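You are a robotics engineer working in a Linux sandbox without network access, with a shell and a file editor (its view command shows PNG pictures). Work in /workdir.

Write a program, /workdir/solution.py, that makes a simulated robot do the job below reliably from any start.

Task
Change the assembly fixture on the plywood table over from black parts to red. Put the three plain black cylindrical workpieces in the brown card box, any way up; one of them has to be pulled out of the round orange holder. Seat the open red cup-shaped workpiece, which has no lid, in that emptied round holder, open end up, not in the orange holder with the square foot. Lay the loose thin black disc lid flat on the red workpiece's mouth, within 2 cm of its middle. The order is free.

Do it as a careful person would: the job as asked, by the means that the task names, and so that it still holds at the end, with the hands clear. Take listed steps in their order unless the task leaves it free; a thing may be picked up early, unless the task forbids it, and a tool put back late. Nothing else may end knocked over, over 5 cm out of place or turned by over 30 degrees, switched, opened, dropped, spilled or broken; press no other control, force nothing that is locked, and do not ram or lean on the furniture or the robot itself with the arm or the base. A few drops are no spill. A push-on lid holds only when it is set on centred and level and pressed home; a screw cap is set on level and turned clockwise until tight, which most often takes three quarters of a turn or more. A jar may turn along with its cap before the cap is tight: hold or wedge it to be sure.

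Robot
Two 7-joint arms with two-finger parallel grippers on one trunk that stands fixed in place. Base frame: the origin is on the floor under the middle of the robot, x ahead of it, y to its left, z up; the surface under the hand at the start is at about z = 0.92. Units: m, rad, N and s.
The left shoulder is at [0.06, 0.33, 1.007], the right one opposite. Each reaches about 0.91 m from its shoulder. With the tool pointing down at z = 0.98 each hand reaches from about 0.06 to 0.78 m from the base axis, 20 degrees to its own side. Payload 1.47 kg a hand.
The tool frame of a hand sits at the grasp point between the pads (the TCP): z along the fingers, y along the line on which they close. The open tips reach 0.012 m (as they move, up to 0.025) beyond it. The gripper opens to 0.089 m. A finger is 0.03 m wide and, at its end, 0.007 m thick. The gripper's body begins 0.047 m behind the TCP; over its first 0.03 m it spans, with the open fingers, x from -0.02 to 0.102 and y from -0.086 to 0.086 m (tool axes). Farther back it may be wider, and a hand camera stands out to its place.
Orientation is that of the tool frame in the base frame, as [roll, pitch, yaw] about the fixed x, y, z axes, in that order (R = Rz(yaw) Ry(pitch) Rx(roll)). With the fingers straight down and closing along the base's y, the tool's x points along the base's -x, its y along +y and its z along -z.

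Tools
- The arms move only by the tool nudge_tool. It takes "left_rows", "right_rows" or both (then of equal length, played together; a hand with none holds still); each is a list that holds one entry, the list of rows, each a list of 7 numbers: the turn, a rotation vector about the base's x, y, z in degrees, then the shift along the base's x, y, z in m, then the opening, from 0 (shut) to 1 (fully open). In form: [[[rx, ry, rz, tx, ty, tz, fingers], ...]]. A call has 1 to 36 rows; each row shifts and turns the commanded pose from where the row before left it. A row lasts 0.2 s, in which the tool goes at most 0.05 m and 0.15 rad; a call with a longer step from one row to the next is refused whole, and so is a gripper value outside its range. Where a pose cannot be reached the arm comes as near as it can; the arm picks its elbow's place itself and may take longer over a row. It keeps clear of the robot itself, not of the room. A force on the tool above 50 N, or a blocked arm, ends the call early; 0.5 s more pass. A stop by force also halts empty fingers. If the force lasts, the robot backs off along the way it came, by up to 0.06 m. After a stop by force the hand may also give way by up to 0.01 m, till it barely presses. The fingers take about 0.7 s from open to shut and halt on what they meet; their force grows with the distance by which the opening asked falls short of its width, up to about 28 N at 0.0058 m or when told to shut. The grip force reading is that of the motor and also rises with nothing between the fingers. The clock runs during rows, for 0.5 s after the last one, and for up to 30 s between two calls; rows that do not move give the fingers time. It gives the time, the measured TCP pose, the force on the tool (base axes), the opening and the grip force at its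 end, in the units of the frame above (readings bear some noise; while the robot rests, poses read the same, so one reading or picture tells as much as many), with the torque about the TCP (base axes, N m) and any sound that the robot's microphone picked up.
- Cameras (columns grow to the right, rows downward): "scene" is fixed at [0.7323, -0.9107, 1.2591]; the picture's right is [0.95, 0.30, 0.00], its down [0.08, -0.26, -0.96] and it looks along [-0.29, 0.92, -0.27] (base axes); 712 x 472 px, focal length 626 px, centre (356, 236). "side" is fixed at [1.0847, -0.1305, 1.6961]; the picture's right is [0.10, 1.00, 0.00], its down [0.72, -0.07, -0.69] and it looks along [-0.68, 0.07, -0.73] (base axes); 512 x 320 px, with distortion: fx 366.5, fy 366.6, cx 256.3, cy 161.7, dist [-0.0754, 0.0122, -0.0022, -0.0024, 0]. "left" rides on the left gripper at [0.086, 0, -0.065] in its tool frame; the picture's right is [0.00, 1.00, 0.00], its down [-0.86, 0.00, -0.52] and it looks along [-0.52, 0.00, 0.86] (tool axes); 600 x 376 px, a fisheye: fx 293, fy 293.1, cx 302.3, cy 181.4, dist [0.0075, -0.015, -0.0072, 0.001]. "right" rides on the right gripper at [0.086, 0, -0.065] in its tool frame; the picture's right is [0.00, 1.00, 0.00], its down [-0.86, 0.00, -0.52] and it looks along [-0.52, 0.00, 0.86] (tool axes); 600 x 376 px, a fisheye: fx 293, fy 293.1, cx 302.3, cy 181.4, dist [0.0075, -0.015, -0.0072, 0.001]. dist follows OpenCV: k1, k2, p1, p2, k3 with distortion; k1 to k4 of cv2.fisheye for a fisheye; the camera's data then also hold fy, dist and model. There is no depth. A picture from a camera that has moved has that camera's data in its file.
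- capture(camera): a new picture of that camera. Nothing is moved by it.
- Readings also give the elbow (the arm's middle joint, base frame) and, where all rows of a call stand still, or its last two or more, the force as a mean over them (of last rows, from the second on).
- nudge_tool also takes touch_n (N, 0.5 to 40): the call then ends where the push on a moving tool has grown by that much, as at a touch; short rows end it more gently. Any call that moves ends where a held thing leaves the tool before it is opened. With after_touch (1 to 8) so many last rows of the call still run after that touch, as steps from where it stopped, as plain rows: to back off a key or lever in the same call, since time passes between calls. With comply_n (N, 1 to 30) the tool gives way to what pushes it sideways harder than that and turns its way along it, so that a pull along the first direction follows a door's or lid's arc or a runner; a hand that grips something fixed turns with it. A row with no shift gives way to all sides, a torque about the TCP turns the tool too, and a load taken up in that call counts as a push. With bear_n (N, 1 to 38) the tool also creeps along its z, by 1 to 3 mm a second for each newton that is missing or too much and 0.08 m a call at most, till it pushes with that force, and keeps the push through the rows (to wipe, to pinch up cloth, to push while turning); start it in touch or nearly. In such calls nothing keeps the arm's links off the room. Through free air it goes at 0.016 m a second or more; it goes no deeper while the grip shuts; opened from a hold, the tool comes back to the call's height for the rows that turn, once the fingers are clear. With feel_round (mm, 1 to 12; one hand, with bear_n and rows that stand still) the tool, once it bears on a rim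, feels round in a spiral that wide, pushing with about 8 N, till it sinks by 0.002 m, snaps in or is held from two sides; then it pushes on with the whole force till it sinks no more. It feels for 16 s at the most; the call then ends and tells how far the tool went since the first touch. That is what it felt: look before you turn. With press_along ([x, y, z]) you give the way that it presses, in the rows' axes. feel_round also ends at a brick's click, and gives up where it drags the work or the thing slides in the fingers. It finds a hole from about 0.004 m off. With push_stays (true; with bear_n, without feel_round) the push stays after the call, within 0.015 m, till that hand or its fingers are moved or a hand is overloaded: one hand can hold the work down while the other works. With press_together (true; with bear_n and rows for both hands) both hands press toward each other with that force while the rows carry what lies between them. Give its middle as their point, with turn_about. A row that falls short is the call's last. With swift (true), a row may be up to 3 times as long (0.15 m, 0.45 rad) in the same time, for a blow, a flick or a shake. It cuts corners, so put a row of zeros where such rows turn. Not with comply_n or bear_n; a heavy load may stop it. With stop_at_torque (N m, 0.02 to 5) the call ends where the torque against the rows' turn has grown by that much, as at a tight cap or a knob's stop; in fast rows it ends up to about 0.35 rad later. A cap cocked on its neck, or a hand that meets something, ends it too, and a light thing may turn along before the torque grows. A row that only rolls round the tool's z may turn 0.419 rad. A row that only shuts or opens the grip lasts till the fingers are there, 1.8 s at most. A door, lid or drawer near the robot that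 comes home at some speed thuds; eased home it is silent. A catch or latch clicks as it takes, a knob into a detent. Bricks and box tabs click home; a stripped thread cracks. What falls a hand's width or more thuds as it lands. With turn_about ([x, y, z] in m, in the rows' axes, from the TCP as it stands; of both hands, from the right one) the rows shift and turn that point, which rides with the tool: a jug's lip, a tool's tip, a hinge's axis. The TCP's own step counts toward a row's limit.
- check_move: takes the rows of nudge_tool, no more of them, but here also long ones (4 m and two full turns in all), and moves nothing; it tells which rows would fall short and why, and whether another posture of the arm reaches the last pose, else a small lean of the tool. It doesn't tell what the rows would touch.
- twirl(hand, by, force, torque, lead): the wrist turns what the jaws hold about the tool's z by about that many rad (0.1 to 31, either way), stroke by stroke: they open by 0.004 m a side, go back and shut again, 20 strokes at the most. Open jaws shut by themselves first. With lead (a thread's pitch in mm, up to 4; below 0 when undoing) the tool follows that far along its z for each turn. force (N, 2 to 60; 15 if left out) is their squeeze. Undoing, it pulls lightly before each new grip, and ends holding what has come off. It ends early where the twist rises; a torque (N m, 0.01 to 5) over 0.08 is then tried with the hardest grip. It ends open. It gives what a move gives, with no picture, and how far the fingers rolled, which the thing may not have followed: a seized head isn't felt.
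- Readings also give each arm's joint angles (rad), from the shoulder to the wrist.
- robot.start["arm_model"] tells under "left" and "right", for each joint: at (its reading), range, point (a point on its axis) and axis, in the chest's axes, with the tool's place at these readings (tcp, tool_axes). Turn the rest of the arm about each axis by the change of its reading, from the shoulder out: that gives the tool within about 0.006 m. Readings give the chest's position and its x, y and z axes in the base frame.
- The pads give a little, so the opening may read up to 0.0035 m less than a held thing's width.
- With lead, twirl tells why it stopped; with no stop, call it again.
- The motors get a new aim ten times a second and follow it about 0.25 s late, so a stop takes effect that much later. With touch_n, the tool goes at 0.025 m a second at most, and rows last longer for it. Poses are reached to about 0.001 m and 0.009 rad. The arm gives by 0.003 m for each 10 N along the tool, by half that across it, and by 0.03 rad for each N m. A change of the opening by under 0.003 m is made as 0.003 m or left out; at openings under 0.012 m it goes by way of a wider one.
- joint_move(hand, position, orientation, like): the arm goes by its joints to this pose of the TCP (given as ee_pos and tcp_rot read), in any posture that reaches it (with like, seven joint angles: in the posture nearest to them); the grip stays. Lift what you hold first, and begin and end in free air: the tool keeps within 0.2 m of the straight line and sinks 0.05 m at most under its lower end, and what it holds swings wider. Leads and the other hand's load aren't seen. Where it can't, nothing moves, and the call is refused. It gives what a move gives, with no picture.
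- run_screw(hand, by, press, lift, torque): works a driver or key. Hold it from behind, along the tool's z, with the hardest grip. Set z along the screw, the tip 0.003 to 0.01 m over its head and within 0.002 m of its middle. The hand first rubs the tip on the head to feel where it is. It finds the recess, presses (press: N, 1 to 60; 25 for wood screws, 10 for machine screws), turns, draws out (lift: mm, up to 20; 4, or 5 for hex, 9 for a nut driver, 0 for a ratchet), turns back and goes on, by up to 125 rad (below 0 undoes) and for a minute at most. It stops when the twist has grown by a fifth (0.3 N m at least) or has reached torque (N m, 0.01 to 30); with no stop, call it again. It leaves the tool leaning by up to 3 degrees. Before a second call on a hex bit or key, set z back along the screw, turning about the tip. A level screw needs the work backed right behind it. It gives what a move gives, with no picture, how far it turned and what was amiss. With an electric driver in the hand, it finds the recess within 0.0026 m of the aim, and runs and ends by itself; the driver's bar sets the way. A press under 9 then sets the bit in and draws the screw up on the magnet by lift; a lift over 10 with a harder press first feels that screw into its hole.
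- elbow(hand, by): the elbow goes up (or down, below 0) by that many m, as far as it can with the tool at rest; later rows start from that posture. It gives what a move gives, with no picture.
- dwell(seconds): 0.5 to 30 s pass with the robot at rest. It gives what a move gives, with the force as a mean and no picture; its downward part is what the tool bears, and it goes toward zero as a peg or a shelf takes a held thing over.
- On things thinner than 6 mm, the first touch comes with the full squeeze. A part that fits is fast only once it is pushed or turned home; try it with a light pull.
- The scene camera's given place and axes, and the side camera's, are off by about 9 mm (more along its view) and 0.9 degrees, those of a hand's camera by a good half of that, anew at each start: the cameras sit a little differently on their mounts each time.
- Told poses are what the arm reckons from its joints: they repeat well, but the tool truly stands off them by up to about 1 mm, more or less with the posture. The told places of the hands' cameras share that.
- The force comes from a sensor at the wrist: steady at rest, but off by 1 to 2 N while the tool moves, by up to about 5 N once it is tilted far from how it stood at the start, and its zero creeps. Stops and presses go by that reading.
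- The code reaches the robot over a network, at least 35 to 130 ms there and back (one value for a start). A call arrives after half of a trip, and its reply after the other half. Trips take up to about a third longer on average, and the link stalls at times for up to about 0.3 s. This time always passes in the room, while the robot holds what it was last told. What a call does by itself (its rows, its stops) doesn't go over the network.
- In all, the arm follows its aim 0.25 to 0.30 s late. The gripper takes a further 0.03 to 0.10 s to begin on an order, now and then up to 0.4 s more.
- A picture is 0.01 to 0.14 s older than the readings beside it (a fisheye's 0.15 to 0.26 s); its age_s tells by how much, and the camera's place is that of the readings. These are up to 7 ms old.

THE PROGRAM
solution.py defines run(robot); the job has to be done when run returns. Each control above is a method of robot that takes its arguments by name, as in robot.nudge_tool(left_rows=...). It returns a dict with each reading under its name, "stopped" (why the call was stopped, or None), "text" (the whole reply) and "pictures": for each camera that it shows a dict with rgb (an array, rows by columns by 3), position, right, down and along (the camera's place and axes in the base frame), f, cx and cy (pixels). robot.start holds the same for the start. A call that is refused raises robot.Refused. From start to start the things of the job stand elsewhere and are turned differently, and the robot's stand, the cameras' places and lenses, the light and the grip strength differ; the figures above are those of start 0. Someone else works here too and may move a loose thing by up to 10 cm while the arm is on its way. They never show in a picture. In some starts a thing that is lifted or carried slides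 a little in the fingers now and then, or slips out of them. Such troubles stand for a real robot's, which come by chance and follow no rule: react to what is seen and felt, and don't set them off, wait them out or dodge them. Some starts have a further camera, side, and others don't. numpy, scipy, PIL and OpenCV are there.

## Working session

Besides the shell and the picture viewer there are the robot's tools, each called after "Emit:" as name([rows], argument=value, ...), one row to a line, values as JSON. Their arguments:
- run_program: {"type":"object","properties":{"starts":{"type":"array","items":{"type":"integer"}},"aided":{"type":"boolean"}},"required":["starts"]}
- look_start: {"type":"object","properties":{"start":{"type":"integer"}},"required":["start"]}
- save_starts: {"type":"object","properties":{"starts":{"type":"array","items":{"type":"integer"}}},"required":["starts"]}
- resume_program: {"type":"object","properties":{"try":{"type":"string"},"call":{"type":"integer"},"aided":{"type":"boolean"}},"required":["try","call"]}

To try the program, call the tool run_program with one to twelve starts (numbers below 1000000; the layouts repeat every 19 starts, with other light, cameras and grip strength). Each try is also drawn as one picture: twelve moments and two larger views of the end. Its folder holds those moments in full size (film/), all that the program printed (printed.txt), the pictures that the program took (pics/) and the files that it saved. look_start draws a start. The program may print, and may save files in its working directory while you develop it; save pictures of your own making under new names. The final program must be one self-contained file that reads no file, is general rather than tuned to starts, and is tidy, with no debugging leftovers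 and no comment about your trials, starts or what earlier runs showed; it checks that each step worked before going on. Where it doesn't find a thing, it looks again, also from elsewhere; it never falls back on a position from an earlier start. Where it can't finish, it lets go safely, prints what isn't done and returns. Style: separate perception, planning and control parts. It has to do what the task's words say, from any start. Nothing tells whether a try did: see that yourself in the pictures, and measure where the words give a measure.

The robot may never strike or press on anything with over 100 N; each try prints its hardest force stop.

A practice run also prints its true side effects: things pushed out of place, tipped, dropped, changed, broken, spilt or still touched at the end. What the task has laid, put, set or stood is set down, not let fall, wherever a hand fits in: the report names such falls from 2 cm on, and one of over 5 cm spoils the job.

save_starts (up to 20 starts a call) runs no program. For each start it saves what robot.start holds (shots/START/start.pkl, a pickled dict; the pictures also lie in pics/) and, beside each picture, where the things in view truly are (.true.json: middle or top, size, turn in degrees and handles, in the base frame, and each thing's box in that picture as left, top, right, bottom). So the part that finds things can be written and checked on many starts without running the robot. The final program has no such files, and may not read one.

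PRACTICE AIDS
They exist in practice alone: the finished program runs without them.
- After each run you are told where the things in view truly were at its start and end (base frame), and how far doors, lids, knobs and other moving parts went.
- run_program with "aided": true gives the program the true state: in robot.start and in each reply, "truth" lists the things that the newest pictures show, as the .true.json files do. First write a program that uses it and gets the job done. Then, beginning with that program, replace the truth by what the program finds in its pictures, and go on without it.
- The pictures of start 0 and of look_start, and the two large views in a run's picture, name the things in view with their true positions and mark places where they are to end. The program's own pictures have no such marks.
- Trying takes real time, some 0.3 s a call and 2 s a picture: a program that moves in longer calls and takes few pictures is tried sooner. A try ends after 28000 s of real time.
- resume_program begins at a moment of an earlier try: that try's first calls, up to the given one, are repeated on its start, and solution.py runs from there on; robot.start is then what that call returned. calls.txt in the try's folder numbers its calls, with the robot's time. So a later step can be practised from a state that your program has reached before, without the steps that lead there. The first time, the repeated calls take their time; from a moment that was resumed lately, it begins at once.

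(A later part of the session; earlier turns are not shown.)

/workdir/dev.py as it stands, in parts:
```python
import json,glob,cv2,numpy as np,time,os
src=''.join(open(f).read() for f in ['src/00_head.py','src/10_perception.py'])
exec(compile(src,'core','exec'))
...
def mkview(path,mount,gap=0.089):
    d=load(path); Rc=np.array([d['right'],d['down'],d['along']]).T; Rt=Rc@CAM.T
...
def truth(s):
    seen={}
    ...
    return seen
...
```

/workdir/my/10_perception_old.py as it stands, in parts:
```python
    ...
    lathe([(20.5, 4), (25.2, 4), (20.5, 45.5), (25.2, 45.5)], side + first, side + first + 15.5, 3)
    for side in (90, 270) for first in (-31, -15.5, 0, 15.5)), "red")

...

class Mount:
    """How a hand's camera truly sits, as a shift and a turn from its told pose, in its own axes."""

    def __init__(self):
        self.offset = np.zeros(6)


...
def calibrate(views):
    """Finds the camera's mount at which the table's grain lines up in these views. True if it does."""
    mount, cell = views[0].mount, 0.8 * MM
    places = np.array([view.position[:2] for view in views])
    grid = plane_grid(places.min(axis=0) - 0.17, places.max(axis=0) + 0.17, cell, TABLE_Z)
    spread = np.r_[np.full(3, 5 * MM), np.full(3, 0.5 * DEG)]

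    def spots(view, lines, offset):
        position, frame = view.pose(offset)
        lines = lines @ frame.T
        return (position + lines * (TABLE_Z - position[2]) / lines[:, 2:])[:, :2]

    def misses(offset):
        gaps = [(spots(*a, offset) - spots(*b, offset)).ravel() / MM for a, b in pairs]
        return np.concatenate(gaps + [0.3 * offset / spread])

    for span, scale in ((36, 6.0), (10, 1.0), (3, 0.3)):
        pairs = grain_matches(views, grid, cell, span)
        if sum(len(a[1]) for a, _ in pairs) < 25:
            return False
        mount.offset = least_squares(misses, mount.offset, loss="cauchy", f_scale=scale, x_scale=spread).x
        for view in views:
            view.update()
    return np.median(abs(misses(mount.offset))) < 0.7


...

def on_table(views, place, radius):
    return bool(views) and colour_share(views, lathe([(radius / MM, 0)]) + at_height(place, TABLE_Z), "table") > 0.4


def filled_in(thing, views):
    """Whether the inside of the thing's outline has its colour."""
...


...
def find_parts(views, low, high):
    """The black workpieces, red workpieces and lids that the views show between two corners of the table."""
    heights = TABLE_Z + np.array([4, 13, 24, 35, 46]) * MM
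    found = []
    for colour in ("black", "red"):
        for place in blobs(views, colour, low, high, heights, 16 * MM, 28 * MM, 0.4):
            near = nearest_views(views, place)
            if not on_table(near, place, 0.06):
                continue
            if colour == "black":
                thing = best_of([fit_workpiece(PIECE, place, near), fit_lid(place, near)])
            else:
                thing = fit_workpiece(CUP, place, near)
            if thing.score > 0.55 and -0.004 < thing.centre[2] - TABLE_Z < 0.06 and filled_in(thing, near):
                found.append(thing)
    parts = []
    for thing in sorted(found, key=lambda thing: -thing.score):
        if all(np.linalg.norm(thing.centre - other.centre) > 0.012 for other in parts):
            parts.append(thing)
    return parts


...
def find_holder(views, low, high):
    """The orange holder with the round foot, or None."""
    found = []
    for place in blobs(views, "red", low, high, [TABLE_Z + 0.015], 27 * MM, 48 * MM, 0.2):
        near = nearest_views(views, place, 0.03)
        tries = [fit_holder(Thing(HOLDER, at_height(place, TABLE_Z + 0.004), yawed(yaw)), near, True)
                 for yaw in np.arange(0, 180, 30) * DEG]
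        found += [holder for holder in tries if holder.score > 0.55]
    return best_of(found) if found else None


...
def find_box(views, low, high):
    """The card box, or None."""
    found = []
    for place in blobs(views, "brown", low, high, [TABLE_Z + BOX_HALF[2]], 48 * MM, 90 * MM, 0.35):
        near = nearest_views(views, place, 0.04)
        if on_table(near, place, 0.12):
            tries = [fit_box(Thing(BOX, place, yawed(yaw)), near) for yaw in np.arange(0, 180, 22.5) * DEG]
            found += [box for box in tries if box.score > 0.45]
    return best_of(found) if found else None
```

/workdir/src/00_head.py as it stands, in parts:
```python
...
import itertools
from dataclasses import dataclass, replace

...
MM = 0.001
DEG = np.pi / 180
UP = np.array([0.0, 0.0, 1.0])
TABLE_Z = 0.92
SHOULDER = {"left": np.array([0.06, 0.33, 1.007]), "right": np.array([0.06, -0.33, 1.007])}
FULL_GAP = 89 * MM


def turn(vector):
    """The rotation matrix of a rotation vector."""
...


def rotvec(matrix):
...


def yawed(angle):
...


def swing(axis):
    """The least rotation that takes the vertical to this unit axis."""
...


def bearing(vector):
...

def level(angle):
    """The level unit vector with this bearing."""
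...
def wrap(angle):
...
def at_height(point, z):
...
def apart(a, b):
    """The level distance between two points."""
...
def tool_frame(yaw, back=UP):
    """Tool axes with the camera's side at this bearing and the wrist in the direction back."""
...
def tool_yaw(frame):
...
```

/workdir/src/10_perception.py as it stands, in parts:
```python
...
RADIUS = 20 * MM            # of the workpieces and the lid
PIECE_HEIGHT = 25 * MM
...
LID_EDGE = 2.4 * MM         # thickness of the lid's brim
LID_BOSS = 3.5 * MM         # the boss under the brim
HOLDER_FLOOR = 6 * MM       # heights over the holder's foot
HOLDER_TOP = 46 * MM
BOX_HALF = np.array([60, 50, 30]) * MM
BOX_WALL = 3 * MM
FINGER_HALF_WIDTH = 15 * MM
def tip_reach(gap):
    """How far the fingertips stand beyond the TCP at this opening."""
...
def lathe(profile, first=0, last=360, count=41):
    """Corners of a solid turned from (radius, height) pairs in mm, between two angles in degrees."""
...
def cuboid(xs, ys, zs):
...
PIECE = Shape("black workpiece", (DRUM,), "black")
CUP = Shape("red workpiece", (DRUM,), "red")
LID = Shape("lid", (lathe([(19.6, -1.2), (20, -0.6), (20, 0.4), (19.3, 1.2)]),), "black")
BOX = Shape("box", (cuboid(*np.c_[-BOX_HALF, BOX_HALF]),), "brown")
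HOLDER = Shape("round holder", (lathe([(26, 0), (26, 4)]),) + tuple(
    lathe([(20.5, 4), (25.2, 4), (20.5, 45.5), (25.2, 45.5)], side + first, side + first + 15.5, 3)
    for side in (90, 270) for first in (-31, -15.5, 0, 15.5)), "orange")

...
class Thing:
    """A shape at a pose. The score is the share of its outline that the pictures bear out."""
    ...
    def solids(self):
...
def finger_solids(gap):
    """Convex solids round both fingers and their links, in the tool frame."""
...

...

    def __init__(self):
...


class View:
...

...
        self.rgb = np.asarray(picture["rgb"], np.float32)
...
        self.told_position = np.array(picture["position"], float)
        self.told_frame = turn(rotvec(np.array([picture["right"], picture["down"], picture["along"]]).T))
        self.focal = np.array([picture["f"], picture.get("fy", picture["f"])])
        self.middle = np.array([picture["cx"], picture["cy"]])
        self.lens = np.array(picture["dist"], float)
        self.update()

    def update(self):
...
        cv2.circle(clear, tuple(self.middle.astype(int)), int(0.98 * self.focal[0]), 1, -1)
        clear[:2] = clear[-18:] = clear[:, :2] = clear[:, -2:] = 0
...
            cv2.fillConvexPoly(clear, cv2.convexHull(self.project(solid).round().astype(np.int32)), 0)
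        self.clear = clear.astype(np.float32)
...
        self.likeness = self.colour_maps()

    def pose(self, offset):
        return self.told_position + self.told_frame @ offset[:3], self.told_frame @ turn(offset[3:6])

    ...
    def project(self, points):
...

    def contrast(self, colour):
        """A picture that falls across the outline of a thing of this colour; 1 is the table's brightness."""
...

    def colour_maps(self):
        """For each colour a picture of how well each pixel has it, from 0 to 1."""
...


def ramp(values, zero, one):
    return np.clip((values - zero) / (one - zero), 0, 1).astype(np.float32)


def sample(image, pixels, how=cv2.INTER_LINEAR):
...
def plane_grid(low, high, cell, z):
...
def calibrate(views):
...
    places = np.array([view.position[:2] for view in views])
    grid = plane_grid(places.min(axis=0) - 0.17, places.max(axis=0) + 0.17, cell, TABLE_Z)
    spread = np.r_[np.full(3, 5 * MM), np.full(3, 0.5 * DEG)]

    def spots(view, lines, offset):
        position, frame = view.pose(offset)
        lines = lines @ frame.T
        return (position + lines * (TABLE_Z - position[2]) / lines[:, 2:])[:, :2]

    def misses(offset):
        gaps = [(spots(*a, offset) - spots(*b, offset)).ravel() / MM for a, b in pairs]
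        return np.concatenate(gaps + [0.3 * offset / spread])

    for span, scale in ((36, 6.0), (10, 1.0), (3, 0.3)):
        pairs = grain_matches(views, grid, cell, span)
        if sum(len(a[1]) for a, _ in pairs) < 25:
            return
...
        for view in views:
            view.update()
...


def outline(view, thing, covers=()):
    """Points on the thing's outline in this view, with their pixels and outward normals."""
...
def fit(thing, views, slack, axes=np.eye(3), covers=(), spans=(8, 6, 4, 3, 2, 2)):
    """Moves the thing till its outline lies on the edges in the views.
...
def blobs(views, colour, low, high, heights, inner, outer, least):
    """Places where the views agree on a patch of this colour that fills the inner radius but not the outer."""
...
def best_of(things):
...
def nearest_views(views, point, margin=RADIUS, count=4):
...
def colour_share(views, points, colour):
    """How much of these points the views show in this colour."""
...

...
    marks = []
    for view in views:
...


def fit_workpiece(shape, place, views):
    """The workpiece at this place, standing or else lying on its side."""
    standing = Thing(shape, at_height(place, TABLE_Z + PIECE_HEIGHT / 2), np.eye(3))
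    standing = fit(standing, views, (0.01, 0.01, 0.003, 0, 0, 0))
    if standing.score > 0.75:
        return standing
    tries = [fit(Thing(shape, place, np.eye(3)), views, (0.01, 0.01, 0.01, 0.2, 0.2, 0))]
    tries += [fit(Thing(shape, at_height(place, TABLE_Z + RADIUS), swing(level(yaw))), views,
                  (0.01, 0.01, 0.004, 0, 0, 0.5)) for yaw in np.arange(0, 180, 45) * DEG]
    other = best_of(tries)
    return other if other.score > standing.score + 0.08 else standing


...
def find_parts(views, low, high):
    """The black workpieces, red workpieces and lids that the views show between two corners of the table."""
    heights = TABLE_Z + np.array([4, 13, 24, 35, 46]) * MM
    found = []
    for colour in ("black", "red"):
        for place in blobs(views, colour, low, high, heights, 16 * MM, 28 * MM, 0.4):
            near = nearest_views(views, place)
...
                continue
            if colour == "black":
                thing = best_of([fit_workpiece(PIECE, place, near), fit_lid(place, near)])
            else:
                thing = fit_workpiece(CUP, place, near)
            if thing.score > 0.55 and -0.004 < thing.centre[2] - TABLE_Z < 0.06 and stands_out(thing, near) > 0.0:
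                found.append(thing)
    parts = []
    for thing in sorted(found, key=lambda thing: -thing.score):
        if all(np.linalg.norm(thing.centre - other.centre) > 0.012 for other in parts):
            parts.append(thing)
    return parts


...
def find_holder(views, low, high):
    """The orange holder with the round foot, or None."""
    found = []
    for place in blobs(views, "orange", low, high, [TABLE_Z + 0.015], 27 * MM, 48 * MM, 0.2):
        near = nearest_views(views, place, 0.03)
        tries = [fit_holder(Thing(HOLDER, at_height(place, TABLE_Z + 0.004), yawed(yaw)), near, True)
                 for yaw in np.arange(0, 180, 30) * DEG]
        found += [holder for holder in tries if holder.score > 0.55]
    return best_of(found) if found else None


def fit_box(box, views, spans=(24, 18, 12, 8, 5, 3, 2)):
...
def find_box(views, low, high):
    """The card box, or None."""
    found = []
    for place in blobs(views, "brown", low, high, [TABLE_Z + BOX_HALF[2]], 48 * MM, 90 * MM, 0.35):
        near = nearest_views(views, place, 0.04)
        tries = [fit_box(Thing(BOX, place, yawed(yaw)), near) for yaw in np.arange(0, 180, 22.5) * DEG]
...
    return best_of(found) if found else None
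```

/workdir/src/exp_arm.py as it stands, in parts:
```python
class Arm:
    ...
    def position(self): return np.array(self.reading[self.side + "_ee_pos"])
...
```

```bash
cd /workdir && cp src/10_perception.py my/10_perception_old.py && python3 - <<'EOF'
import re
s=open('src/10_perception.py').read()
def sub(a,b,cnt=1):
    global s
    assert a in s, a
    s=s.replace(a,b,cnt)
sub('''for first in (-31, -15.5, 0, 15.5)), "red")''','''for first in (-31, -15.5, 0, 15.5)), "orange")''')
a=s.index('class Mount:'); b=s.index('    def pose(self, offset):')
s=s[:a]+'''class Camera:
    """What has been learnt of a hand's camera."""

    def __init__(self):
        self.offset = np.zeros(6)   # shift and turn from its told pose, in its own axes
        self.wood = None            # the table's colour as it sees it
        self.calibrated = False


class View:
    """One picture of a hand's fisheye camera, with the solids of the hand that block its sight."""

    def __init__(self, picture, camera, blinds):
        self.rgb = np.asarray(picture["rgb"], np.float32)
        self.camera, self.blinds = camera, blinds
        self.told_position = np.array(picture["position"], float)
        self.told_frame = turn(rotvec(np.array([picture["right"], picture["down"], picture["along"]]).T))
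        self.focal = np.array([picture["f"], picture.get("fy", picture["f"])])
        self.middle = np.array([picture["cx"], picture["cy"]])
        self.lens = np.array(picture["dist"], float)
        self.update()

    def update(self):
        """Takes over the camera's newest calibration."""
        self.position, self.frame = self.pose(self.camera.offset)
        clear = np.zeros(self.rgb.shape[:2], np.uint8)
        cv2.circle(clear, tuple(self.middle.astype(int)), int(0.98 * self.focal[0]), 1, -1)
        clear[:2] = clear[-18:] = clear[:, :2] = clear[:, -2:] = 0
        for solid in self.blinds:
            cv2.fillConvexPoly(clear, cv2.convexHull(self.project(solid).round().astype(np.int32)), 0)
        self.clear = clear.astype(np.float32)
        colours = self.rgb[::4, ::4][clear[::4, ::4] > 0]
        red, green, blue = colours.T
        warm = (red > 1.04 * blue) & (green > 0.6 * red) & (green >= np.percentile(green, 60))
        self.wood = np.median(colours[warm], axis=0) if warm.sum() > 50 else np.array([150.0, 128.0, 110.0])
        self.likeness = self.colour_maps()

'''+s[b:]
a=s.index('    def contrast(self, colour):'); b=s.index('def ramp(values')
s=s[:a]+'''    def contrast(self, colour):
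        """A picture that falls across the outline of a thing of this colour; 1 is the table's brightness."""
        red, green, _ = np.moveaxis(self.rgb / self.wood, 2, 0)
        return red - green if colour in ("red", "orange") else -(red + green) / 2

    def colour_maps(self):
        """For each colour a picture of how well each pixel has it, from 0 to 1."""
        wood = self.wood if self.camera.wood is None else self.camera.wood * self.wood[1] / self.camera.wood[1]
        relative = (cv2.GaussianBlur(self.rgb, (0, 0), 1.0) / wood + 0.02).astype(np.float32)
        shade = relative[..., 1]
        redness, blueness = np.log(relative[..., 0] / shade), np.log(relative[..., 2] / shade)
        reddish, cool = ramp(redness, 0.35, 0.6), ramp(blueness - redness, 0.14, 0.26)
        return {"black": ramp(shade, 0.7, 0.5) * ramp(redness, 0.3, 0.15) * cool,
                "brown": ramp(shade, 0.85, 0.65) * ramp(redness, 0.3, 0.2) * (1 - cool),
                "table": ramp(shade, 0.55, 0.7) * ramp(redness, 0.35, 0.25) * (1 - cool),
                "red": reddish * ramp(blueness, 0.14, 0.28),
                "orange": reddish * ramp(blueness, 0.28, 0.14)}


'''+s[b:]
sub('''    mount, cell = views[0].mount, 0.8 * MM
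''','''    camera, cell = views[0].camera, 0.8 * MM
    camera.wood = np.median([view.wood for view in views], axis=0)
''')
sub('''    """Finds the camera's mount at which the table's grain lines up in these views. True if it does."""''','''    """Finds how the camera sits on its mount: so that the table's grain lines up in these views."""''')
sub('''            return False
        mount.offset = least_squares(misses, mount.offset, loss="cauchy", f_scale=scale, x_scale=spread).x
        for view in views:
            view.update()
    return np.median(abs(misses(mount.offset))) < 0.7
''','''            return
        camera.offset = least_squares(misses, camera.offset, loss="cauchy", f_scale=scale, x_scale=spread).x
        for view in views:
            view.update()
    camera.calibrated = np.median(abs(misses(camera.offset))) < 0.7
''')
a=s.index('def on_table(views'); b=s.index('def fit_workpiece')
s=s[:a]+'''def stands_out(thing, views, covers=()):
    """The share of the thing's outline that has its colour inside and another colour outside."""
    marks = []
    for view in views:
        _, pixels, normals = outline(view, thing, covers)
        if len(pixels):
            inside, outside = (sample(view.likeness[thing.shape.colour], pixels + k * normals) for k in (-3, 3.5))
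            marks += list((inside > 0.4) & (outside < 0.5))
    return float(np.mean(marks)) if len(marks) > 20 else 0.0


'''+s[b:]
sub('''            if not on_table(near, place, 0.06):
                continue
''','''            if len(near) < 2:
                continue
''')
sub('''and filled_in(thing, near):''','''and stands_out(thing, near) > 0.0:''')
sub('''blobs(views, "red", low, high, [TABLE_Z + 0.015]''','''blobs(views, "orange", low, high, [TABLE_Z + 0.015]''')
sub('''        if on_table(near, place, 0.12):
            tries = [fit_box(Thing(BOX, place, yawed(yaw)), near) for yaw in np.arange(0, 180, 22.5) * DEG]
            found += [box for box in tries if box.score > 0.45]
''','''        tries = [fit_box(Thing(BOX, place, yawed(yaw)), near) for yaw in np.arange(0, 180, 22.5) * DEG]
        found += [box for box in tries if box.score > 0.45 and stands_out(box, near) > 0.5]
''')
open('src/10_perception.py','w').write(s)
d=open('dev.py').read()
d=d.replace("return View(d,mount,np.array(d['position'])-Rt@np.array([0.086,0,-0.065]),Rt,gap)","p=np.array(d['position'])-Rt@np.array([0.086,0,-0.065]); return View(d,mount,[x@Rt.T+p for x in finger_solids(gap)])")
open('dev.py','w').write(d)
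EOF
cat > t3.py <<'EOF'
from dev import *
import sys,pickle
for s in map(int,sys.argv[1:]):
    views=[];t0=time.time()
    for side in('left','right'):
        m=Camera(); vs=[mkview(f,m) for f in sorted(glob.glob(f'runs/005_start{s}/pics/*_{side}.png'))[1:]]
        calibrate(vs); views+=vs
        if not m.calibrated: print('NOT CAL',side)
    lo,hi=(0.25,-0.6),(0.95,0.6); t00=time.time()-t0
    th=find_parts(views,lo,hi);t1=time.time()-t0; th+=[find_holder(views,lo,hi),find_box(views,lo,hi)]
    T=truth(s); out=[]
    for t in th:
        if t is None: out.append('NONE'); continue
        k=min([k for k in T if 'ramp' not in k[0] and 'board' not in k[0]],key=lambda k:np.linalg.norm(np.array(k[1])-t.centre))
        e=(t.centre-k[1])/MM
        out.append('%s %.2f/%.2f %s'%(t.shape.name[:3],t.score,stands_out(t,nearest_views(views,t.centre)),np.round(e,0).astype(int) if abs(e).max()<15 else 'FALSE'))
    print(s,' | '.join(out),'%.0f %.0f %.0f'%(t00,t1,time.time()-t0))
EOF
(python3 t3.py 1 2 3 4 5 > my/a.txt & python3 t3.py 6 7 8 10 13 > my/b.txt; wait; cat my/a.txt my/b.txt)
```

```text
1 red 0.95/0.89 [1 1 1] | lid 0.93/0.96 [ 0 -1  1] | bla 0.85/0.62 [ 0  0 -2] | bla 0.80/0.67 [ 0  0 -2] | bla 0.61/0.46 [ 1  0 -2] | rou 0.91/0.81 [ 1 -1 -5] | box 0.67/0.61 [0 0 0] 5 11 12
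2 lid 0.98/0.97 [0 0 1] | red 0.97/0.89 [0 1 0] | bla 0.87/0.71 [ 0  1 -1] | bla 0.86/0.77 [ 0  1 -2] | bla 0.59/0.48 [ 3  0 -3] | rou 0.91/0.80 [ 1  1 -5] | box 0.75/0.64 [1 0 0] 6 11 12
3 lid 0.93/1.00 [0 0 1] | red 0.93/0.95 [-1  1  0] | bla 0.74/0.70 [ 0  1 -2] | bla 0.70/0.67 [-1  1 -1] | bla 0.57/0.47 [ 3 -1 -4] | rou 0.87/0.78 [ 2  0 -6] | box 0.75/0.66 [1 0 0] 6 11 12
4 red 0.95/0.95 [-1 -2  1] | lid 0.89/0.93 [-1  0  1] | bla 0.75/0.62 [-1 -2  1] | bla 0.59/0.66 [-1 -1  0] | bla 0.58/0.42 [ 1  0 -2] | rou 0.91/0.85 [ 0  0 -5] | box 0.76/0.68 [0 0 0] 5 11 12
5 red 0.98/0.94 [1 0 0] | lid 0.89/0.94 [0 0 1] | bla 0.79/0.74 [ 2 -1 -1] | bla 0.79/0.68 [ 1  0 -1] | bla 0.59/0.46 [ 3  0 -3] | bla 0.59/0.26 FALSE | rou 0.75/0.77 [ 2  0 -6] | box 0.68/0.61 [1 0 0] 5 9 10
6 lid 0.99/1.00 [1 1 2] | red 0.95/0.83 [1 2 1] | bla 0.87/0.60 [ 1  2 -1] | bla 0.86/0.65 [ 1  2 -1] | bla 0.62/0.46 [ 4  1 -2] | rou 0.90/0.84 [ 2  1 -5] | box 0.88/0.66 [1 0 0] 6 11 12
7 red 0.98/0.98 [0 0 1] | lid 0.96/0.97 [ 1 -2  1] | bla 0.86/0.73 [ 1 -1 -1] | bla 0.85/0.78 [ 1 -1 -1] | bla 0.66/0.45 [ 3 -1 -2] | rou 0.89/0.82 [ 2 -1 -6] | box 0.65/0.61 [ 1 -1  0] 5 11 12
8 lid 0.98/0.96 [-1  1  2] | red 0.96/0.97 [1 1 1] | bla 0.81/0.77 [ 1 -1  0] | bla 0.78/0.68 [1 0 0] | bla 0.60/0.44 [ 2  1 -2] | rou 0.92/0.81 [ 1  1 -6] | box 0.68/0.64 [1 1 0] 5 9 10
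10 red 0.96/0.80 [2 2 0] | lid 0.95/0.99 [0 0 1] | bla 0.82/0.66 [ 1  1 -2] | bla 0.79/0.73 [ 1  1 -2] | bla 0.66/0.47 [ 2 -1 -3] | rou 0.88/0.83 [ 1  0 -6] | box 0.78/0.63 [0 0 0] 5 9 10
13 red 0.93/0.91 [1 2 1] | lid 0.82/0.98 [1 0 1] | bla 0.80/0.79 [ 0  2 -2] | bla 0.71/0.76 [ 1  2 -2] | bla 0.57/0.45 [3 1 0] | rou 0.94/0.78 [ 2  1 -3] | NONE 5 9 11
```

```bash
cd /workdir && python3 - <<'EOF'
s=open('src/00_head.py').read()
s=s.replace("from dataclasses import dataclass, replace","from dataclasses import dataclass, field, replace")
s+='''

def unit(vector):
    return vector / np.linalg.norm(vector)


@dataclass(frozen=True, eq=False)
class Pose:
    """The place of a TCP and its tool axes."""
    position: np.ndarray
    frame: np.ndarray

    def shifted(self, shift):
        return Pose(self.position + shift, self.frame)

    def backed(self, distance):
        """Drawn back along the fingers."""
        return self.shifted(-distance * self.frame[:, 2])

    def raised_to(self, z):
        return Pose(at_height(self.position, max(z, self.position[2])), self.frame)

    def to_base(self, points):
        return points @ self.frame.T + self.position

    def carrying(self, held):
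        """A thing given in the tool frame, as it stands in the base frame."""
        return replace(held, centre=self.to_base(held.centre), frame=self.frame @ held.frame)

    def gripping(self, thing):
        """A thing given in the base frame, as it stands in the tool frame."""
        return replace(thing, centre=(thing.centre - self.position) @ self.frame, frame=self.frame.T @ thing.frame)
'''
open('src/00_head.py','w').write(s)

s=open('src/10_perception.py').read()
a=s.index('def fit_workpiece')
s=s[:a]+'''def fit_workpiece(shape, place, views, covers=()):
    """The workpiece at this place, standing or else leaning or lying on its side."""
    standing = Thing(shape, at_height(place, TABLE_Z + PIECE_HEIGHT / 2), np.eye(3))
    standing = fit(standing, views, (0.01, 0.01, 0.003, 0, 0, 0), covers=covers)
    if standing.score > 0.8:
        return standing
    tries = [fit(Thing(shape, place, np.eye(3)), views, (0.01, 0.01, 0.01, 0.2, 0.2, 0), covers=covers)]
    tries += [fit(Thing(shape, at_height(place, TABLE_Z + RADIUS), swing(level(yaw))), views,
                  (0.01, 0.01, 0.004, 0, 0, 0.5), covers=covers) for yaw in np.arange(0, 180, 45) * DEG]
    other = best_of(tries)
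    return other if other.score > standing.score + 0.08 else standing


def fit_part(colour, place, views, covers=()):
    """The workpiece or lid of this colour that suits the views best at this place."""
    if colour == "red":
        return fit_workpiece(CUP, place, views, covers)
    lid = fit(Thing(LID, place, np.eye(3)), views, (0.01, 0.01, 0.01, 0.3, 0.3, 0), covers=covers,
              spans=(9, 8, 6, 4, 3, 2, 2))
    return best_of([fit_workpiece(PIECE, place, views, covers), lid])


def neighbours(thing, things):
    return [other for other in things if 0.03 < apart(other.centre, thing.centre) < 0.08]


def find_parts(views, low, high, covers=()):
    """The black workpieces, red workpieces and lids that the views show between two corners of the table."""
    heights = TABLE_Z + np.array([4, 13, 24, 35, 46, 58]) * MM
    guesses = []
    for colour in ("black", "red"):
        for place in blobs(views, colour, low, high, heights, 16 * MM, 28 * MM, 0.4):
            near = nearest_views(views, place)
            if len(near) >= 2:
                guess = fit_part(colour, place, near, covers)
                if guess.score > 0.4 and stands_out(guess, near, covers) > 0.35:
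                    guesses.append((guess, near))
    parts = []
    for part, near in sorted(guesses, key=lambda guess: -guess[0].score):
        beside = neighbours(part, [guess for guess, _ in guesses])
        if beside:
            part = fit_part(part.shape.colour, part.centre, near, beside + list(covers))
        if (part.score > 0.6 and stands_out(part, near, beside + list(covers)) > 0.55
                and -0.004 < part.centre[2] - TABLE_Z < 0.075
                and all(np.linalg.norm(part.centre - other.centre) > 0.012 for other in parts)):
            parts.append(part)
    return parts


def refit(part, views, covers=()):
    """The part fitted afresh in near views; None if it isn't there any more."""
    shift = 0.004 if len(views) > 1 else 0.0005
    tip = 0.1 if len(views) > 1 and (part.shape is LID or part.tilt > 0) else 0
    part = fit(part, views, (0.006, 0.006, shift, tip, tip, tip), covers=covers, spans=(12, 9, 6, 4, 3, 2, 2))
    return part if part.score > 0.5 and stands_out(part, views, covers) > 0.5 else None


def fit_held(held, pose, view):
    """The held thing as the hand's camera shows it, in the tool frame. It can slide and pivot between the pads."""
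    thing = fit(pose.carrying(held), [view], (0.004, 0.0005, 0.004, 0, 0.2, 0), axes=pose.frame,
                spans=(16, 12, 9, 6, 4, 3, 2, 2))
    return pose.gripping(thing)


def seated(shape, holder):
    """A workpiece as it stands in the holder, or the lid as it lies on that workpiece."""
    height = PIECE_HEIGHT + LID_EDGE / 2 if shape is LID else PIECE_HEIGHT / 2
    return Thing(shape, holder.centre + UP * (HOLDER_FLOOR + height), np.eye(3))


def fit_holder(holder, views, filled, covers=(), spans=(8, 6, 4, 3, 2, 2)):
    sink = 0.004 if len(views) > 1 else 0
    for some in (spans[:-2], spans[-2:]):
        content = [seated(PIECE, holder)] if filled else []
        holder = fit(holder, views, (0.01, 0.01, sink, 0, 0, 0.4), covers=content + list(covers), spans=some)
    return holder


def find_holder(views, low, high):
    """The orange holder with the round foot, or None."""
    found = []
    for place in blobs(views, "orange", low, high, [TABLE_Z + 0.015], 27 * MM, 48 * MM, 0.15):
        near = nearest_views(views, place, 0.03)
        tries = [fit_holder(Thing(HOLDER, at_height(place, TABLE_Z + 0.004), yawed(yaw)), near, True)
                 for yaw in np.arange(0, 180, 30) * DEG]
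        found += [holder for holder in tries if holder.score > 0.55]
    return best_of(found) if found else None


def holder_content(holder, view):
    """The shapes in the holder, from the bottom up, as a view through the gap between its walls shows them."""
    floor = holder.centre + UP * HOLDER_FLOOR
    facing = bearing(view.position - floor) / DEG
    flank = lathe([(20, 7), (20, 11), (20, 15)], facing - 30, facing + 30, 13) + floor
    top = lathe([(r, PIECE_HEIGHT / MM + 1) for r in (4, 8, 12, 16)]) + floor
    if colour_share([view], flank, "red") > 0.5:
        return [CUP, LID] if colour_share([view], top, "black") > 0.5 else [CUP]
    return [PIECE] if colour_share([view], flank, "black") > 0.5 else []


def fit_box(box, views, covers=(), spans=(24, 18, 12, 8, 5, 3, 2)):
    return fit(box, views, (0.02, 0.02, 0, 0, 0, 0.3), covers=covers, spans=spans)


def find_box(views, low, high):
    """The card box, or None."""
    found = []
    for place in blobs(views, "brown", low, high, [TABLE_Z + BOX_HALF[2]], 48 * MM, 90 * MM, 0.2):
        near = nearest_views(views, place, 0.04)
        tries = [fit_box(Thing(BOX, place, yawed(yaw)), near) for yaw in np.arange(0, 180, 22.5) * DEG]
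        found += [box for box in tries if box.score > 0.45 and stands_out(box, near) > 0.35]
    return best_of(found) if found else None


def in_box(box, point):
    return bool(np.all(abs((point - box.centre) @ box.frame) < BOX_HALF))


def box_content(box, views):
    """The black workpieces that views from straight above show in the box."""
    heights = TABLE_Z + BOX_WALL + np.array([20, 25]) * MM
    places = blobs(views, "black", box.centre - 0.11, box.centre + 0.11, heights, 18 * MM, 26 * MM, 0.35)
    return [Thing(PIECE, at_height(place, TABLE_Z + BOX_WALL + PIECE_HEIGHT / 2), np.eye(3))
            for place in places if in_box(box, place)]


def freeness(views, points):
    """How sure it is that nothing stands at each point: some view shows bare table behind it."""
    return np.max([sample(view.likeness["table"] * view.clear, view.project(points)) for view in views], axis=0)


def bare_distances(views, grid, cell):
    """For each cell of a grid on the table: how far off the nearest edge or mark is, and the nearest thing."""
    seen = np.array([sample(view.clear, view.project(grid)) > 0.99 for view in views])
    seen &= np.array([np.linalg.norm(grid - view.position, axis=2) < 0.42 for view in views])
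    bare = np.array([sample(view.likeness["table"], view.project(grid)) > 0.5 for view in views])
    some, most = (seen & bare).any(axis=0), (seen & ~bare).sum(axis=0) < 2
    some = cv2.morphologyEx(some.astype(np.uint8), cv2.MORPH_CLOSE, np.ones((7, 7)))
    return [cell * cv2.distanceTransform(mask, cv2.DIST_L2, 5) for mask in (some & most, some)]
'''
open('src/10_perception.py','w').write(s)
EOF
cat > src/20_planning.py <<'EOF'


# ---------------------------------------------------------------------------- planning

TRAVEL_Z = TABLE_Z + 0.115      # of the TCP; what it holds then clears the box and the holder
CAMERA_PLACE = np.array([0.086, 0, -0.065])
CAMERA_SLANT = 31 * DEG         # between the camera's axis and the fingers
GRIP_GAP = 60 * MM              # opening on the way down round a part
GRIP_DEPTH = 13 * MM            # how far the tips go down a standing workpiece
RELEASE_GAP = 44 * MM


def outward(side):
    return 1 if side == "left" else -1


def heading(side, position):
    return bearing(position - SHOULDER[side])


def within_reach(side, pose):
    """Whether the wrist is near enough to the shoulder, and the last joint is off its stops."""
    back, out = -pose.frame[:, 2], pose.position - SHOULDER[side]
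    wrist = out + 0.247 * back - 0.076 * unit(out - back * (out @ back))
    twist = wrap(tool_yaw(pose.frame) - bearing(out))
    return 0.3 < np.linalg.norm(wrist) < 0.643 and abs(twist) < 155 * DEG


def leaned_into_reach(side, pose):
    """The pose with the wrist leaned toward the shoulder as far as the reach calls for."""
    axis = level(heading(side, pose.position) - np.pi / 2)
    for angle in np.arange(0, 40, 3) * DEG:
        leaned = Pose(pose.position, turn(axis * angle) @ pose.frame)
        if within_reach(side, leaned):
            return leaned
    return pose


def park_pose(side):
    return Pose(np.array([0.47, 0.46 * outward(side), TABLE_Z + 0.23]), tool_frame(-90 * DEG * outward(side)))


def survey_poses(side, round_number):
    """Poses from which a hand's camera sees its half of the table; each round looks from other places."""
    shift = [(0, 0, 0), (-0.05, 0.07, -0.02), (0.03, -0.05, -0.03)][round_number % 3]
    looks = [(0.55, 0.36, 0.22, -90), (0.55, 0.17, 0.22, -90), (0.51, -0.02, 0.19, -90), (0.57, 0.24, 0.18, 0),
             (0.51, -0.02, 0.19, 90), (0.55, 0.17, 0.22, 90), (0.55, 0.36, 0.22, 90)]
    return [leaned_into_reach(side, Pose((np.array(look[:3]) + shift) * (1, outward(side), 1) + UP * TABLE_Z,
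                                         tool_frame(look[3] * DEG * outward(side)))) for look in looks]


def view_pose(side, target, yaw, distance=0.17, slant=CAMERA_SLANT):
    """The pose in which the camera looks at the target from the side yaw, at this slant from straight above."""
    frame = turn(level(yaw + np.pi / 2) * (slant - CAMERA_SLANT)) @ tool_frame(yaw)
    camera = target + distance * (np.cos(slant) * UP + np.sin(slant) * level(yaw))
    return leaned_into_reach(side, Pose(camera - frame @ CAMERA_PLACE, frame).raised_to(TRAVEL_Z))


def across(side, position, yaw):
    """The yaw at right angles to this one that twists the wrist least."""
    return min((yaw - np.pi / 2, yaw + np.pi / 2), key=lambda other: abs(wrap(other - heading(side, position))))


def hand_points(gap):
    """Points just outside the fingers and under the gripper's body, in the tool frame, and their weights."""
    tip, half = tip_reach(gap), gap / 2
    fingers = cuboid((-0.018, 0, 0.018), half + np.array([0.001, 0.009, 0.017]), tip - np.array([0, 0.012, 0.03]))
    links = cuboid((-0.015, 0.015), half + np.array([0.03, 0.05]), (tip - 0.055,))
    body = cuboid((-0.025, 0.04, 0.105), (0.03, 0.09), (-0.04,))
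    points = np.vstack([fingers, links, body])
    weights = np.r_[np.ones(len(fingers) + len(links)), np.full(len(body), 0.5)]
    return np.vstack([points, points * (1, -1, 1)]), np.r_[weights, weights]


def grip_pose(part, yaw, lean=0.0):
    """The pose that grips the part across its diameter, with the camera's side nearest to yaw."""
    axis = part.axis * (1 if part.axis[2] >= 0 else -1)
    lying = part.tilt > 50 * DEG
    back = UP if lying else axis
    closing = level(yaw - np.pi / 2)
    if part.tilt > 6 * DEG:
        slope = unit(np.cross(UP, axis))
        closing = slope * np.sign(slope @ closing)
    closing = unit(closing - axis * (closing @ axis))
    back = turn(closing * lean) @ back
    pad = 6 * MM
    if lying:
        hold = part.centre
    elif part.shape is LID:
        hold = part.centre + axis * (pad - LID_EDGE / 2 - LID_BOSS / 2)
    else:
        hold = part.centre + axis * (pad + PIECE_HEIGHT / 2 - GRIP_DEPTH)
    return Pose(hold + back * (tip_reach(2 * RADIUS) - pad), np.c_[np.cross(back, closing), closing, -back])


def choose_grip(side, part, views, yaws=None, leans=(0.0,)):
    """The yaw and lean of the grip within reach that keeps clearest of other things, with its cost; or None."""
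    ahead = heading(side, part.centre)
    if yaws is None and part.tilt > 6 * DEG:
        yaws = bearing(part.axis) + np.array([0, np.pi])
    elif yaws is None:
        yaws = ahead + np.arange(-135, 136, 7.5) * DEG
    points, weights = hand_points(GRIP_GAP)
    choices = []
    for yaw, lean in itertools.product(yaws, leans):
        pose = grip_pose(part, yaw, lean)
        if within_reach(side, pose) and within_reach(side, pose.backed(0.03)):
            crowding = weights @ (1 - freeness(views, pose.to_base(points)))
            choices.append((crowding + 0.5 * abs(wrap(yaw - ahead)) + 5 * abs(lean), yaw, lean))
    return min(choices) if choices else None


def placing_pose(held, centre, yaw, axis=UP):
    """The pose that brings the held thing's middle to centre and its upper end to axis, with this tool yaw."""
    upper = np.diag([1.0, -1.0, -1.0]) @ held.axis
    upper = upper if upper[2] >= 0 else -upper
    frame = swing(axis) @ yawed(yaw) @ swing(upper).T @ np.diag([1.0, -1.0, -1.0])
    return Pose(centre - frame @ held.centre, frame)


def as_held_pose(held, place, yaw, floor, back=UP):
    """The pose that sets the held thing down on a floor at this place, without righting it."""
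    pose = Pose(np.zeros(3), tool_frame(yaw, back))
    thing = pose.carrying(held)
    return pose.shifted(at_height(place - thing.centre, floor - np.vstack(thing.solids())[:, 2].min()))


def holder_yaws(holder):
    """The two tool yaws at which the fingers close through the gaps between the holder's walls."""
    return holder.yaw + np.array([-np.pi / 2, np.pi / 2])


def entry_pose(held, holder, yaw, tilt, inset, depth):
    """The pose with the held thing tilted away from the camera, its low edge by the top of the wall on that side.

    The low edge is depth under the wall's top, and the thing's flank is inset short of the wall.
    """
    toward = -level(yaw)
    axis = np.cos(tilt) * UP + np.sin(tilt) * toward
    spoke = np.cos(tilt) * toward - np.sin(tilt) * UP
    height = LID_EDGE if held.shape is LID else PIECE_HEIGHT
    overhang = min(max(depth, 0) * np.tan(tilt), height * np.sin(tilt))
    edge = holder.centre + UP * (HOLDER_TOP - depth) + toward * (HOLDER_BORE - inset - overhang)
    return placing_pose(held, edge - RADIUS * spoke + height / 2 * axis, yaw, axis)


def finger_thickness(height):
    """A finger's thickness at this height over its tip."""
    return np.interp(height / MM, [0, 9, 10, 38, 42, 48, 58, 76], [7, 7, 13, 13, 20, 24, 32, 48]) * MM


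def choose_box_slot(box, content, count, tip_height):
    """A place in the box and a closing direction for the next of count workpieces, leaving room for the others."""
    inner = BOX_HALF[:2] - BOX_WALL
    spots = plane_grid(-inner + RADIUS + MM, inner - RADIUS, 2 * MM, 0).reshape(-1, 3)[:, :2]
    spots, closing = np.vstack([spots, spots]), np.repeat(np.eye(2), len(spots), axis=0)
    span = RELEASE_GAP / 2 + finger_thickness(2 * BOX_HALF[2] - BOX_WALL - tip_height)
    room = (inner - abs(spots) - np.where(closing > 0, span, RADIUS)).min(axis=1)
    spots, closing, room = (values[room > min(0, room.max() - 2 * MM)] for values in (spots, closing, room))
    finger_half = np.where(closing > 0, RELEASE_GAP / 2 + finger_thickness(PIECE_HEIGHT), FINGER_HALF_WIDTH)

    def room_beside(other):
        to_fingers = np.linalg.norm(np.maximum(abs(spots - other) - finger_half, 0), axis=1) - RADIUS
        return np.minimum(np.linalg.norm(spots - other, axis=1) - 2 * RADIUS, to_fingers)

    def best(room, count):
        if count <= 1:
            return room.max(), room.argmax()
        return max((min(room[k], best(np.minimum(room, between[k]), count - 1)[0]) + 0.01 * room[k], k)
                   for k in np.flatnonzero(room >= min(2 * MM, room.max())))

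    between = [room_beside(spot) for spot in spots]
    for piece in content:
        room = np.minimum(room, room_beside(((piece.centre - box.centre) @ box.frame)[:2]))
    k = best(room, count)[1]
    return box.centre + box.frame[:, :2] @ spots[k], bearing(box.frame[:, :2] @ closing[k])


def choose_free_spot(views, sides, near):
    """A bare, even place on the table within reach of these arms, not far from near."""
    cell = 2 * MM
    grid = plane_grid(*WORK_AREA, cell, TABLE_Z)
    to_mark, to_thing = bare_distances(views, grid, cell)
    rating = 2 * np.minimum(to_mark, 0.035) + np.minimum(to_thing, 0.08)
    rating -= 0.03 * np.linalg.norm(grid[..., :2] - near[:2], axis=2)
    for side in sides:
        distance = np.linalg.norm(grid[..., :2] - SHOULDER[side][:2], axis=2)
        rating[(distance < 0.38) | (distance > 0.63)] = -1
    return grid[np.unravel_index(rating.argmax(), rating.shape)]
EOF
cat > src/30_control.py <<'EOF'


# ---------------------------------------------------------------------------- control

class Mishap(Exception):
    """A step went wrong in a way that a fresh look may mend."""


class Arm:
    """One arm with its gripper and camera."""

    def __init__(self, robot, side):
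        self.robot, self.side = robot, side
        self.camera = Camera()
        self.reading = robot.start
        self.aim = self.pose        # as commanded
        self.opening = FULL_GAP
        self.held = None            # in the tool frame

    def read(self, name):
        return self.reading[f"{self.side}_{name}"]

    @property
    def pose(self):
        return Pose(np.array(self.read("ee_pos")), Rotation.from_euler("xyz", self.read("tcp_rot")).as_matrix())

    @property
    def gap(self):
        return self.read("finger_gap")

    @property
    def load(self):
        """The held thing in the base frame."""
        return self.pose.carrying(self.held)

    def unfold(self, pose):
        """Goes to the pose by the joints, into a posture with the elbow up and the shoulder facing the work."""
        ahead, sign = heading(self.side, pose.position), outward(self.side)
        posture = [-sign * ahead, 0.2, 0, 1.4, 0, 1.3, sign * wrap(tool_yaw(pose.frame) - ahead)]
        self.reading = self.robot.joint_move(
            hand=self.side, position=pose.position.tolist(),
            orientation=Rotation.from_matrix(pose.frame).as_euler("xyz").tolist(), like=list(map(float, posture)))
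        self.aim = self.pose if self.reading["stopped"] else pose

    def path(self, goal, step):
        """Poses on the straight way to the goal. The tool turns the way that keeps the last joint off its stops."""
        start = self.aim
        ahead = [heading(self.side, pose.position) for pose in (start, goal)]
        twisted = ahead[0] + outward(self.side) * self.read("joint angles")[6]
        yaws = [twisted + wrap(tool_yaw(start.frame) - twisted), ahead[1] + wrap(tool_yaw(goal.frame) - ahead[1])]
        backs = [-start.frame[:, 2], -goal.frame[:, 2]]
        turning = abs(yaws[1] - yaws[0]) + 1.1 * np.linalg.norm(backs[1] - backs[0])
        count = int(max(np.linalg.norm(goal.position - start.position) / step, turning / min(0.135, 25 * step))) + 1
        return [Pose(start.position + share * (goal.position - start.position),
                     tool_frame(yaws[0] + share * (yaws[1] - yaws[0]), unit(backs[0] + share * (backs[1] - backs[0]))))
                for share in np.arange(1, count + 1) / count]

    def play(self, poses, **options):
        """Runs through the poses. Returns why it was stopped, or None."""
        for first in range(0, len(poses), 36):
            rows = []
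            for pose in poses[first:first + 36]:
                rows.append([*(rotvec(pose.frame @ self.aim.frame.T) / DEG).tolist(),
                             *(pose.position - self.aim.position).tolist(), min(1.0, self.opening / FULL_GAP)])
                self.aim = pose
            self.reading = self.robot.nudge_tool(**{f"{self.side}_rows": [rows]}, **options)
            if self.reading["stopped"]:
                self.aim = self.pose
            if self.held and not self.is_gripping():
                name, self.held = self.held.shape.name, None
                raise Mishap(f"the {name} slipped out of the fingers")
            if self.reading["stopped"]:
                return self.reading["stopped"]
        return None

    def move(self, goal, step=0.04):
        stopped = self.play(self.path(goal, step) + [goal])
        if stopped:
            raise Mishap(f"the {self.side} arm was stopped: {stopped}")
        if np.linalg.norm(self.pose.position - goal.position) > 0.01:
            self.aim = self.pose
            raise Mishap(f"the {self.side} arm fell short of its goal")

    def rise(self):
        """Goes straight up to the travel height."""
        if self.aim.position[2] < TRAVEL_Z - MM:
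            self.move(leaned_into_reach(self.side, self.aim.raised_to(TRAVEL_Z)), 0.02)

    def travel(self, goal):
        """Goes up, across and down to the goal."""
        self.rise()
        if goal.position[2] < TRAVEL_Z:
            self.move(leaned_into_reach(self.side, goal.raised_to(TRAVEL_Z)))
        self.move(goal, 0.04 if goal.position[2] >= TRAVEL_Z else 0.02)

    def settle(self, goal, tolerance=0.35 * MM):
        """Trims the commanded position till the measured one is at the goal."""
        for _ in range(4):
            miss = goal.position - self.pose.position
            if np.linalg.norm(miss) < tolerance:
                break
            self.move(self.aim.shifted(0.7 * miss))

    def feel(self, goal, step=0.004, force=3.0):
        """Goes slowly toward the goal and stops at a touch. True if it touched."""
        return self.play(self.path(goal, step), touch_n=force) is not None

    def set_gap(self, gap):
        self.opening = gap
        self.play([self.aim])

    def is_gripping(self):
        return abs(self.gap - 2 * RADIUS) < 4 * MM

    def grip(self, part):
        self.set_gap(0.0)
        self.play([self.aim])
        if not self.is_gripping():
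            raise Mishap(f"the fingers missed the {part.shape.name}")
        self.held = self.pose.gripping(part)
        self.held.centre[1] = 0.0

    def release(self, gap=RELEASE_GAP):
        self.held = None
        self.set_gap(gap)

    def look(self):
        picture = self.robot.capture(camera=self.side)["pictures"][self.side]
        return View(picture, self.camera, [self.pose.to_base(solid) for solid in finger_solids(self.gap)])

    def look_from(self, pose):
        self.travel(pose)
        return self.look()

    def park(self):
        self.opening = FULL_GAP if self.aim.position[2] >= TRAVEL_Z - MM else self.opening
        if np.linalg.norm(self.aim.position - park_pose(self.side).position) > 0.01:
            self.rise()
            self.opening = FULL_GAP
            self.move(park_pose(self.side))
EOF
python3 - <<'EOF'
s=open('/workdir/src/10_perception.py').read()
s=s.replace("HOLDER_TOP = 46 * MM\n","HOLDER_TOP = 46 * MM\nHOLDER_BORE = 20.5 * MM     # radius inside its two walls\n")
open('/workdir/src/10_perception.py','w').write(s)
s=open('/workdir/src/00_head.py').read()
s=s.replace("FULL_GAP = 89 * MM\n","FULL_GAP = 89 * MM\nWORK_AREA = (0.25, -0.62), (0.92, 0.62)\n")
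open('/workdir/src/00_head.py','w').write(s)
EOF
```

```text
(no output)
```

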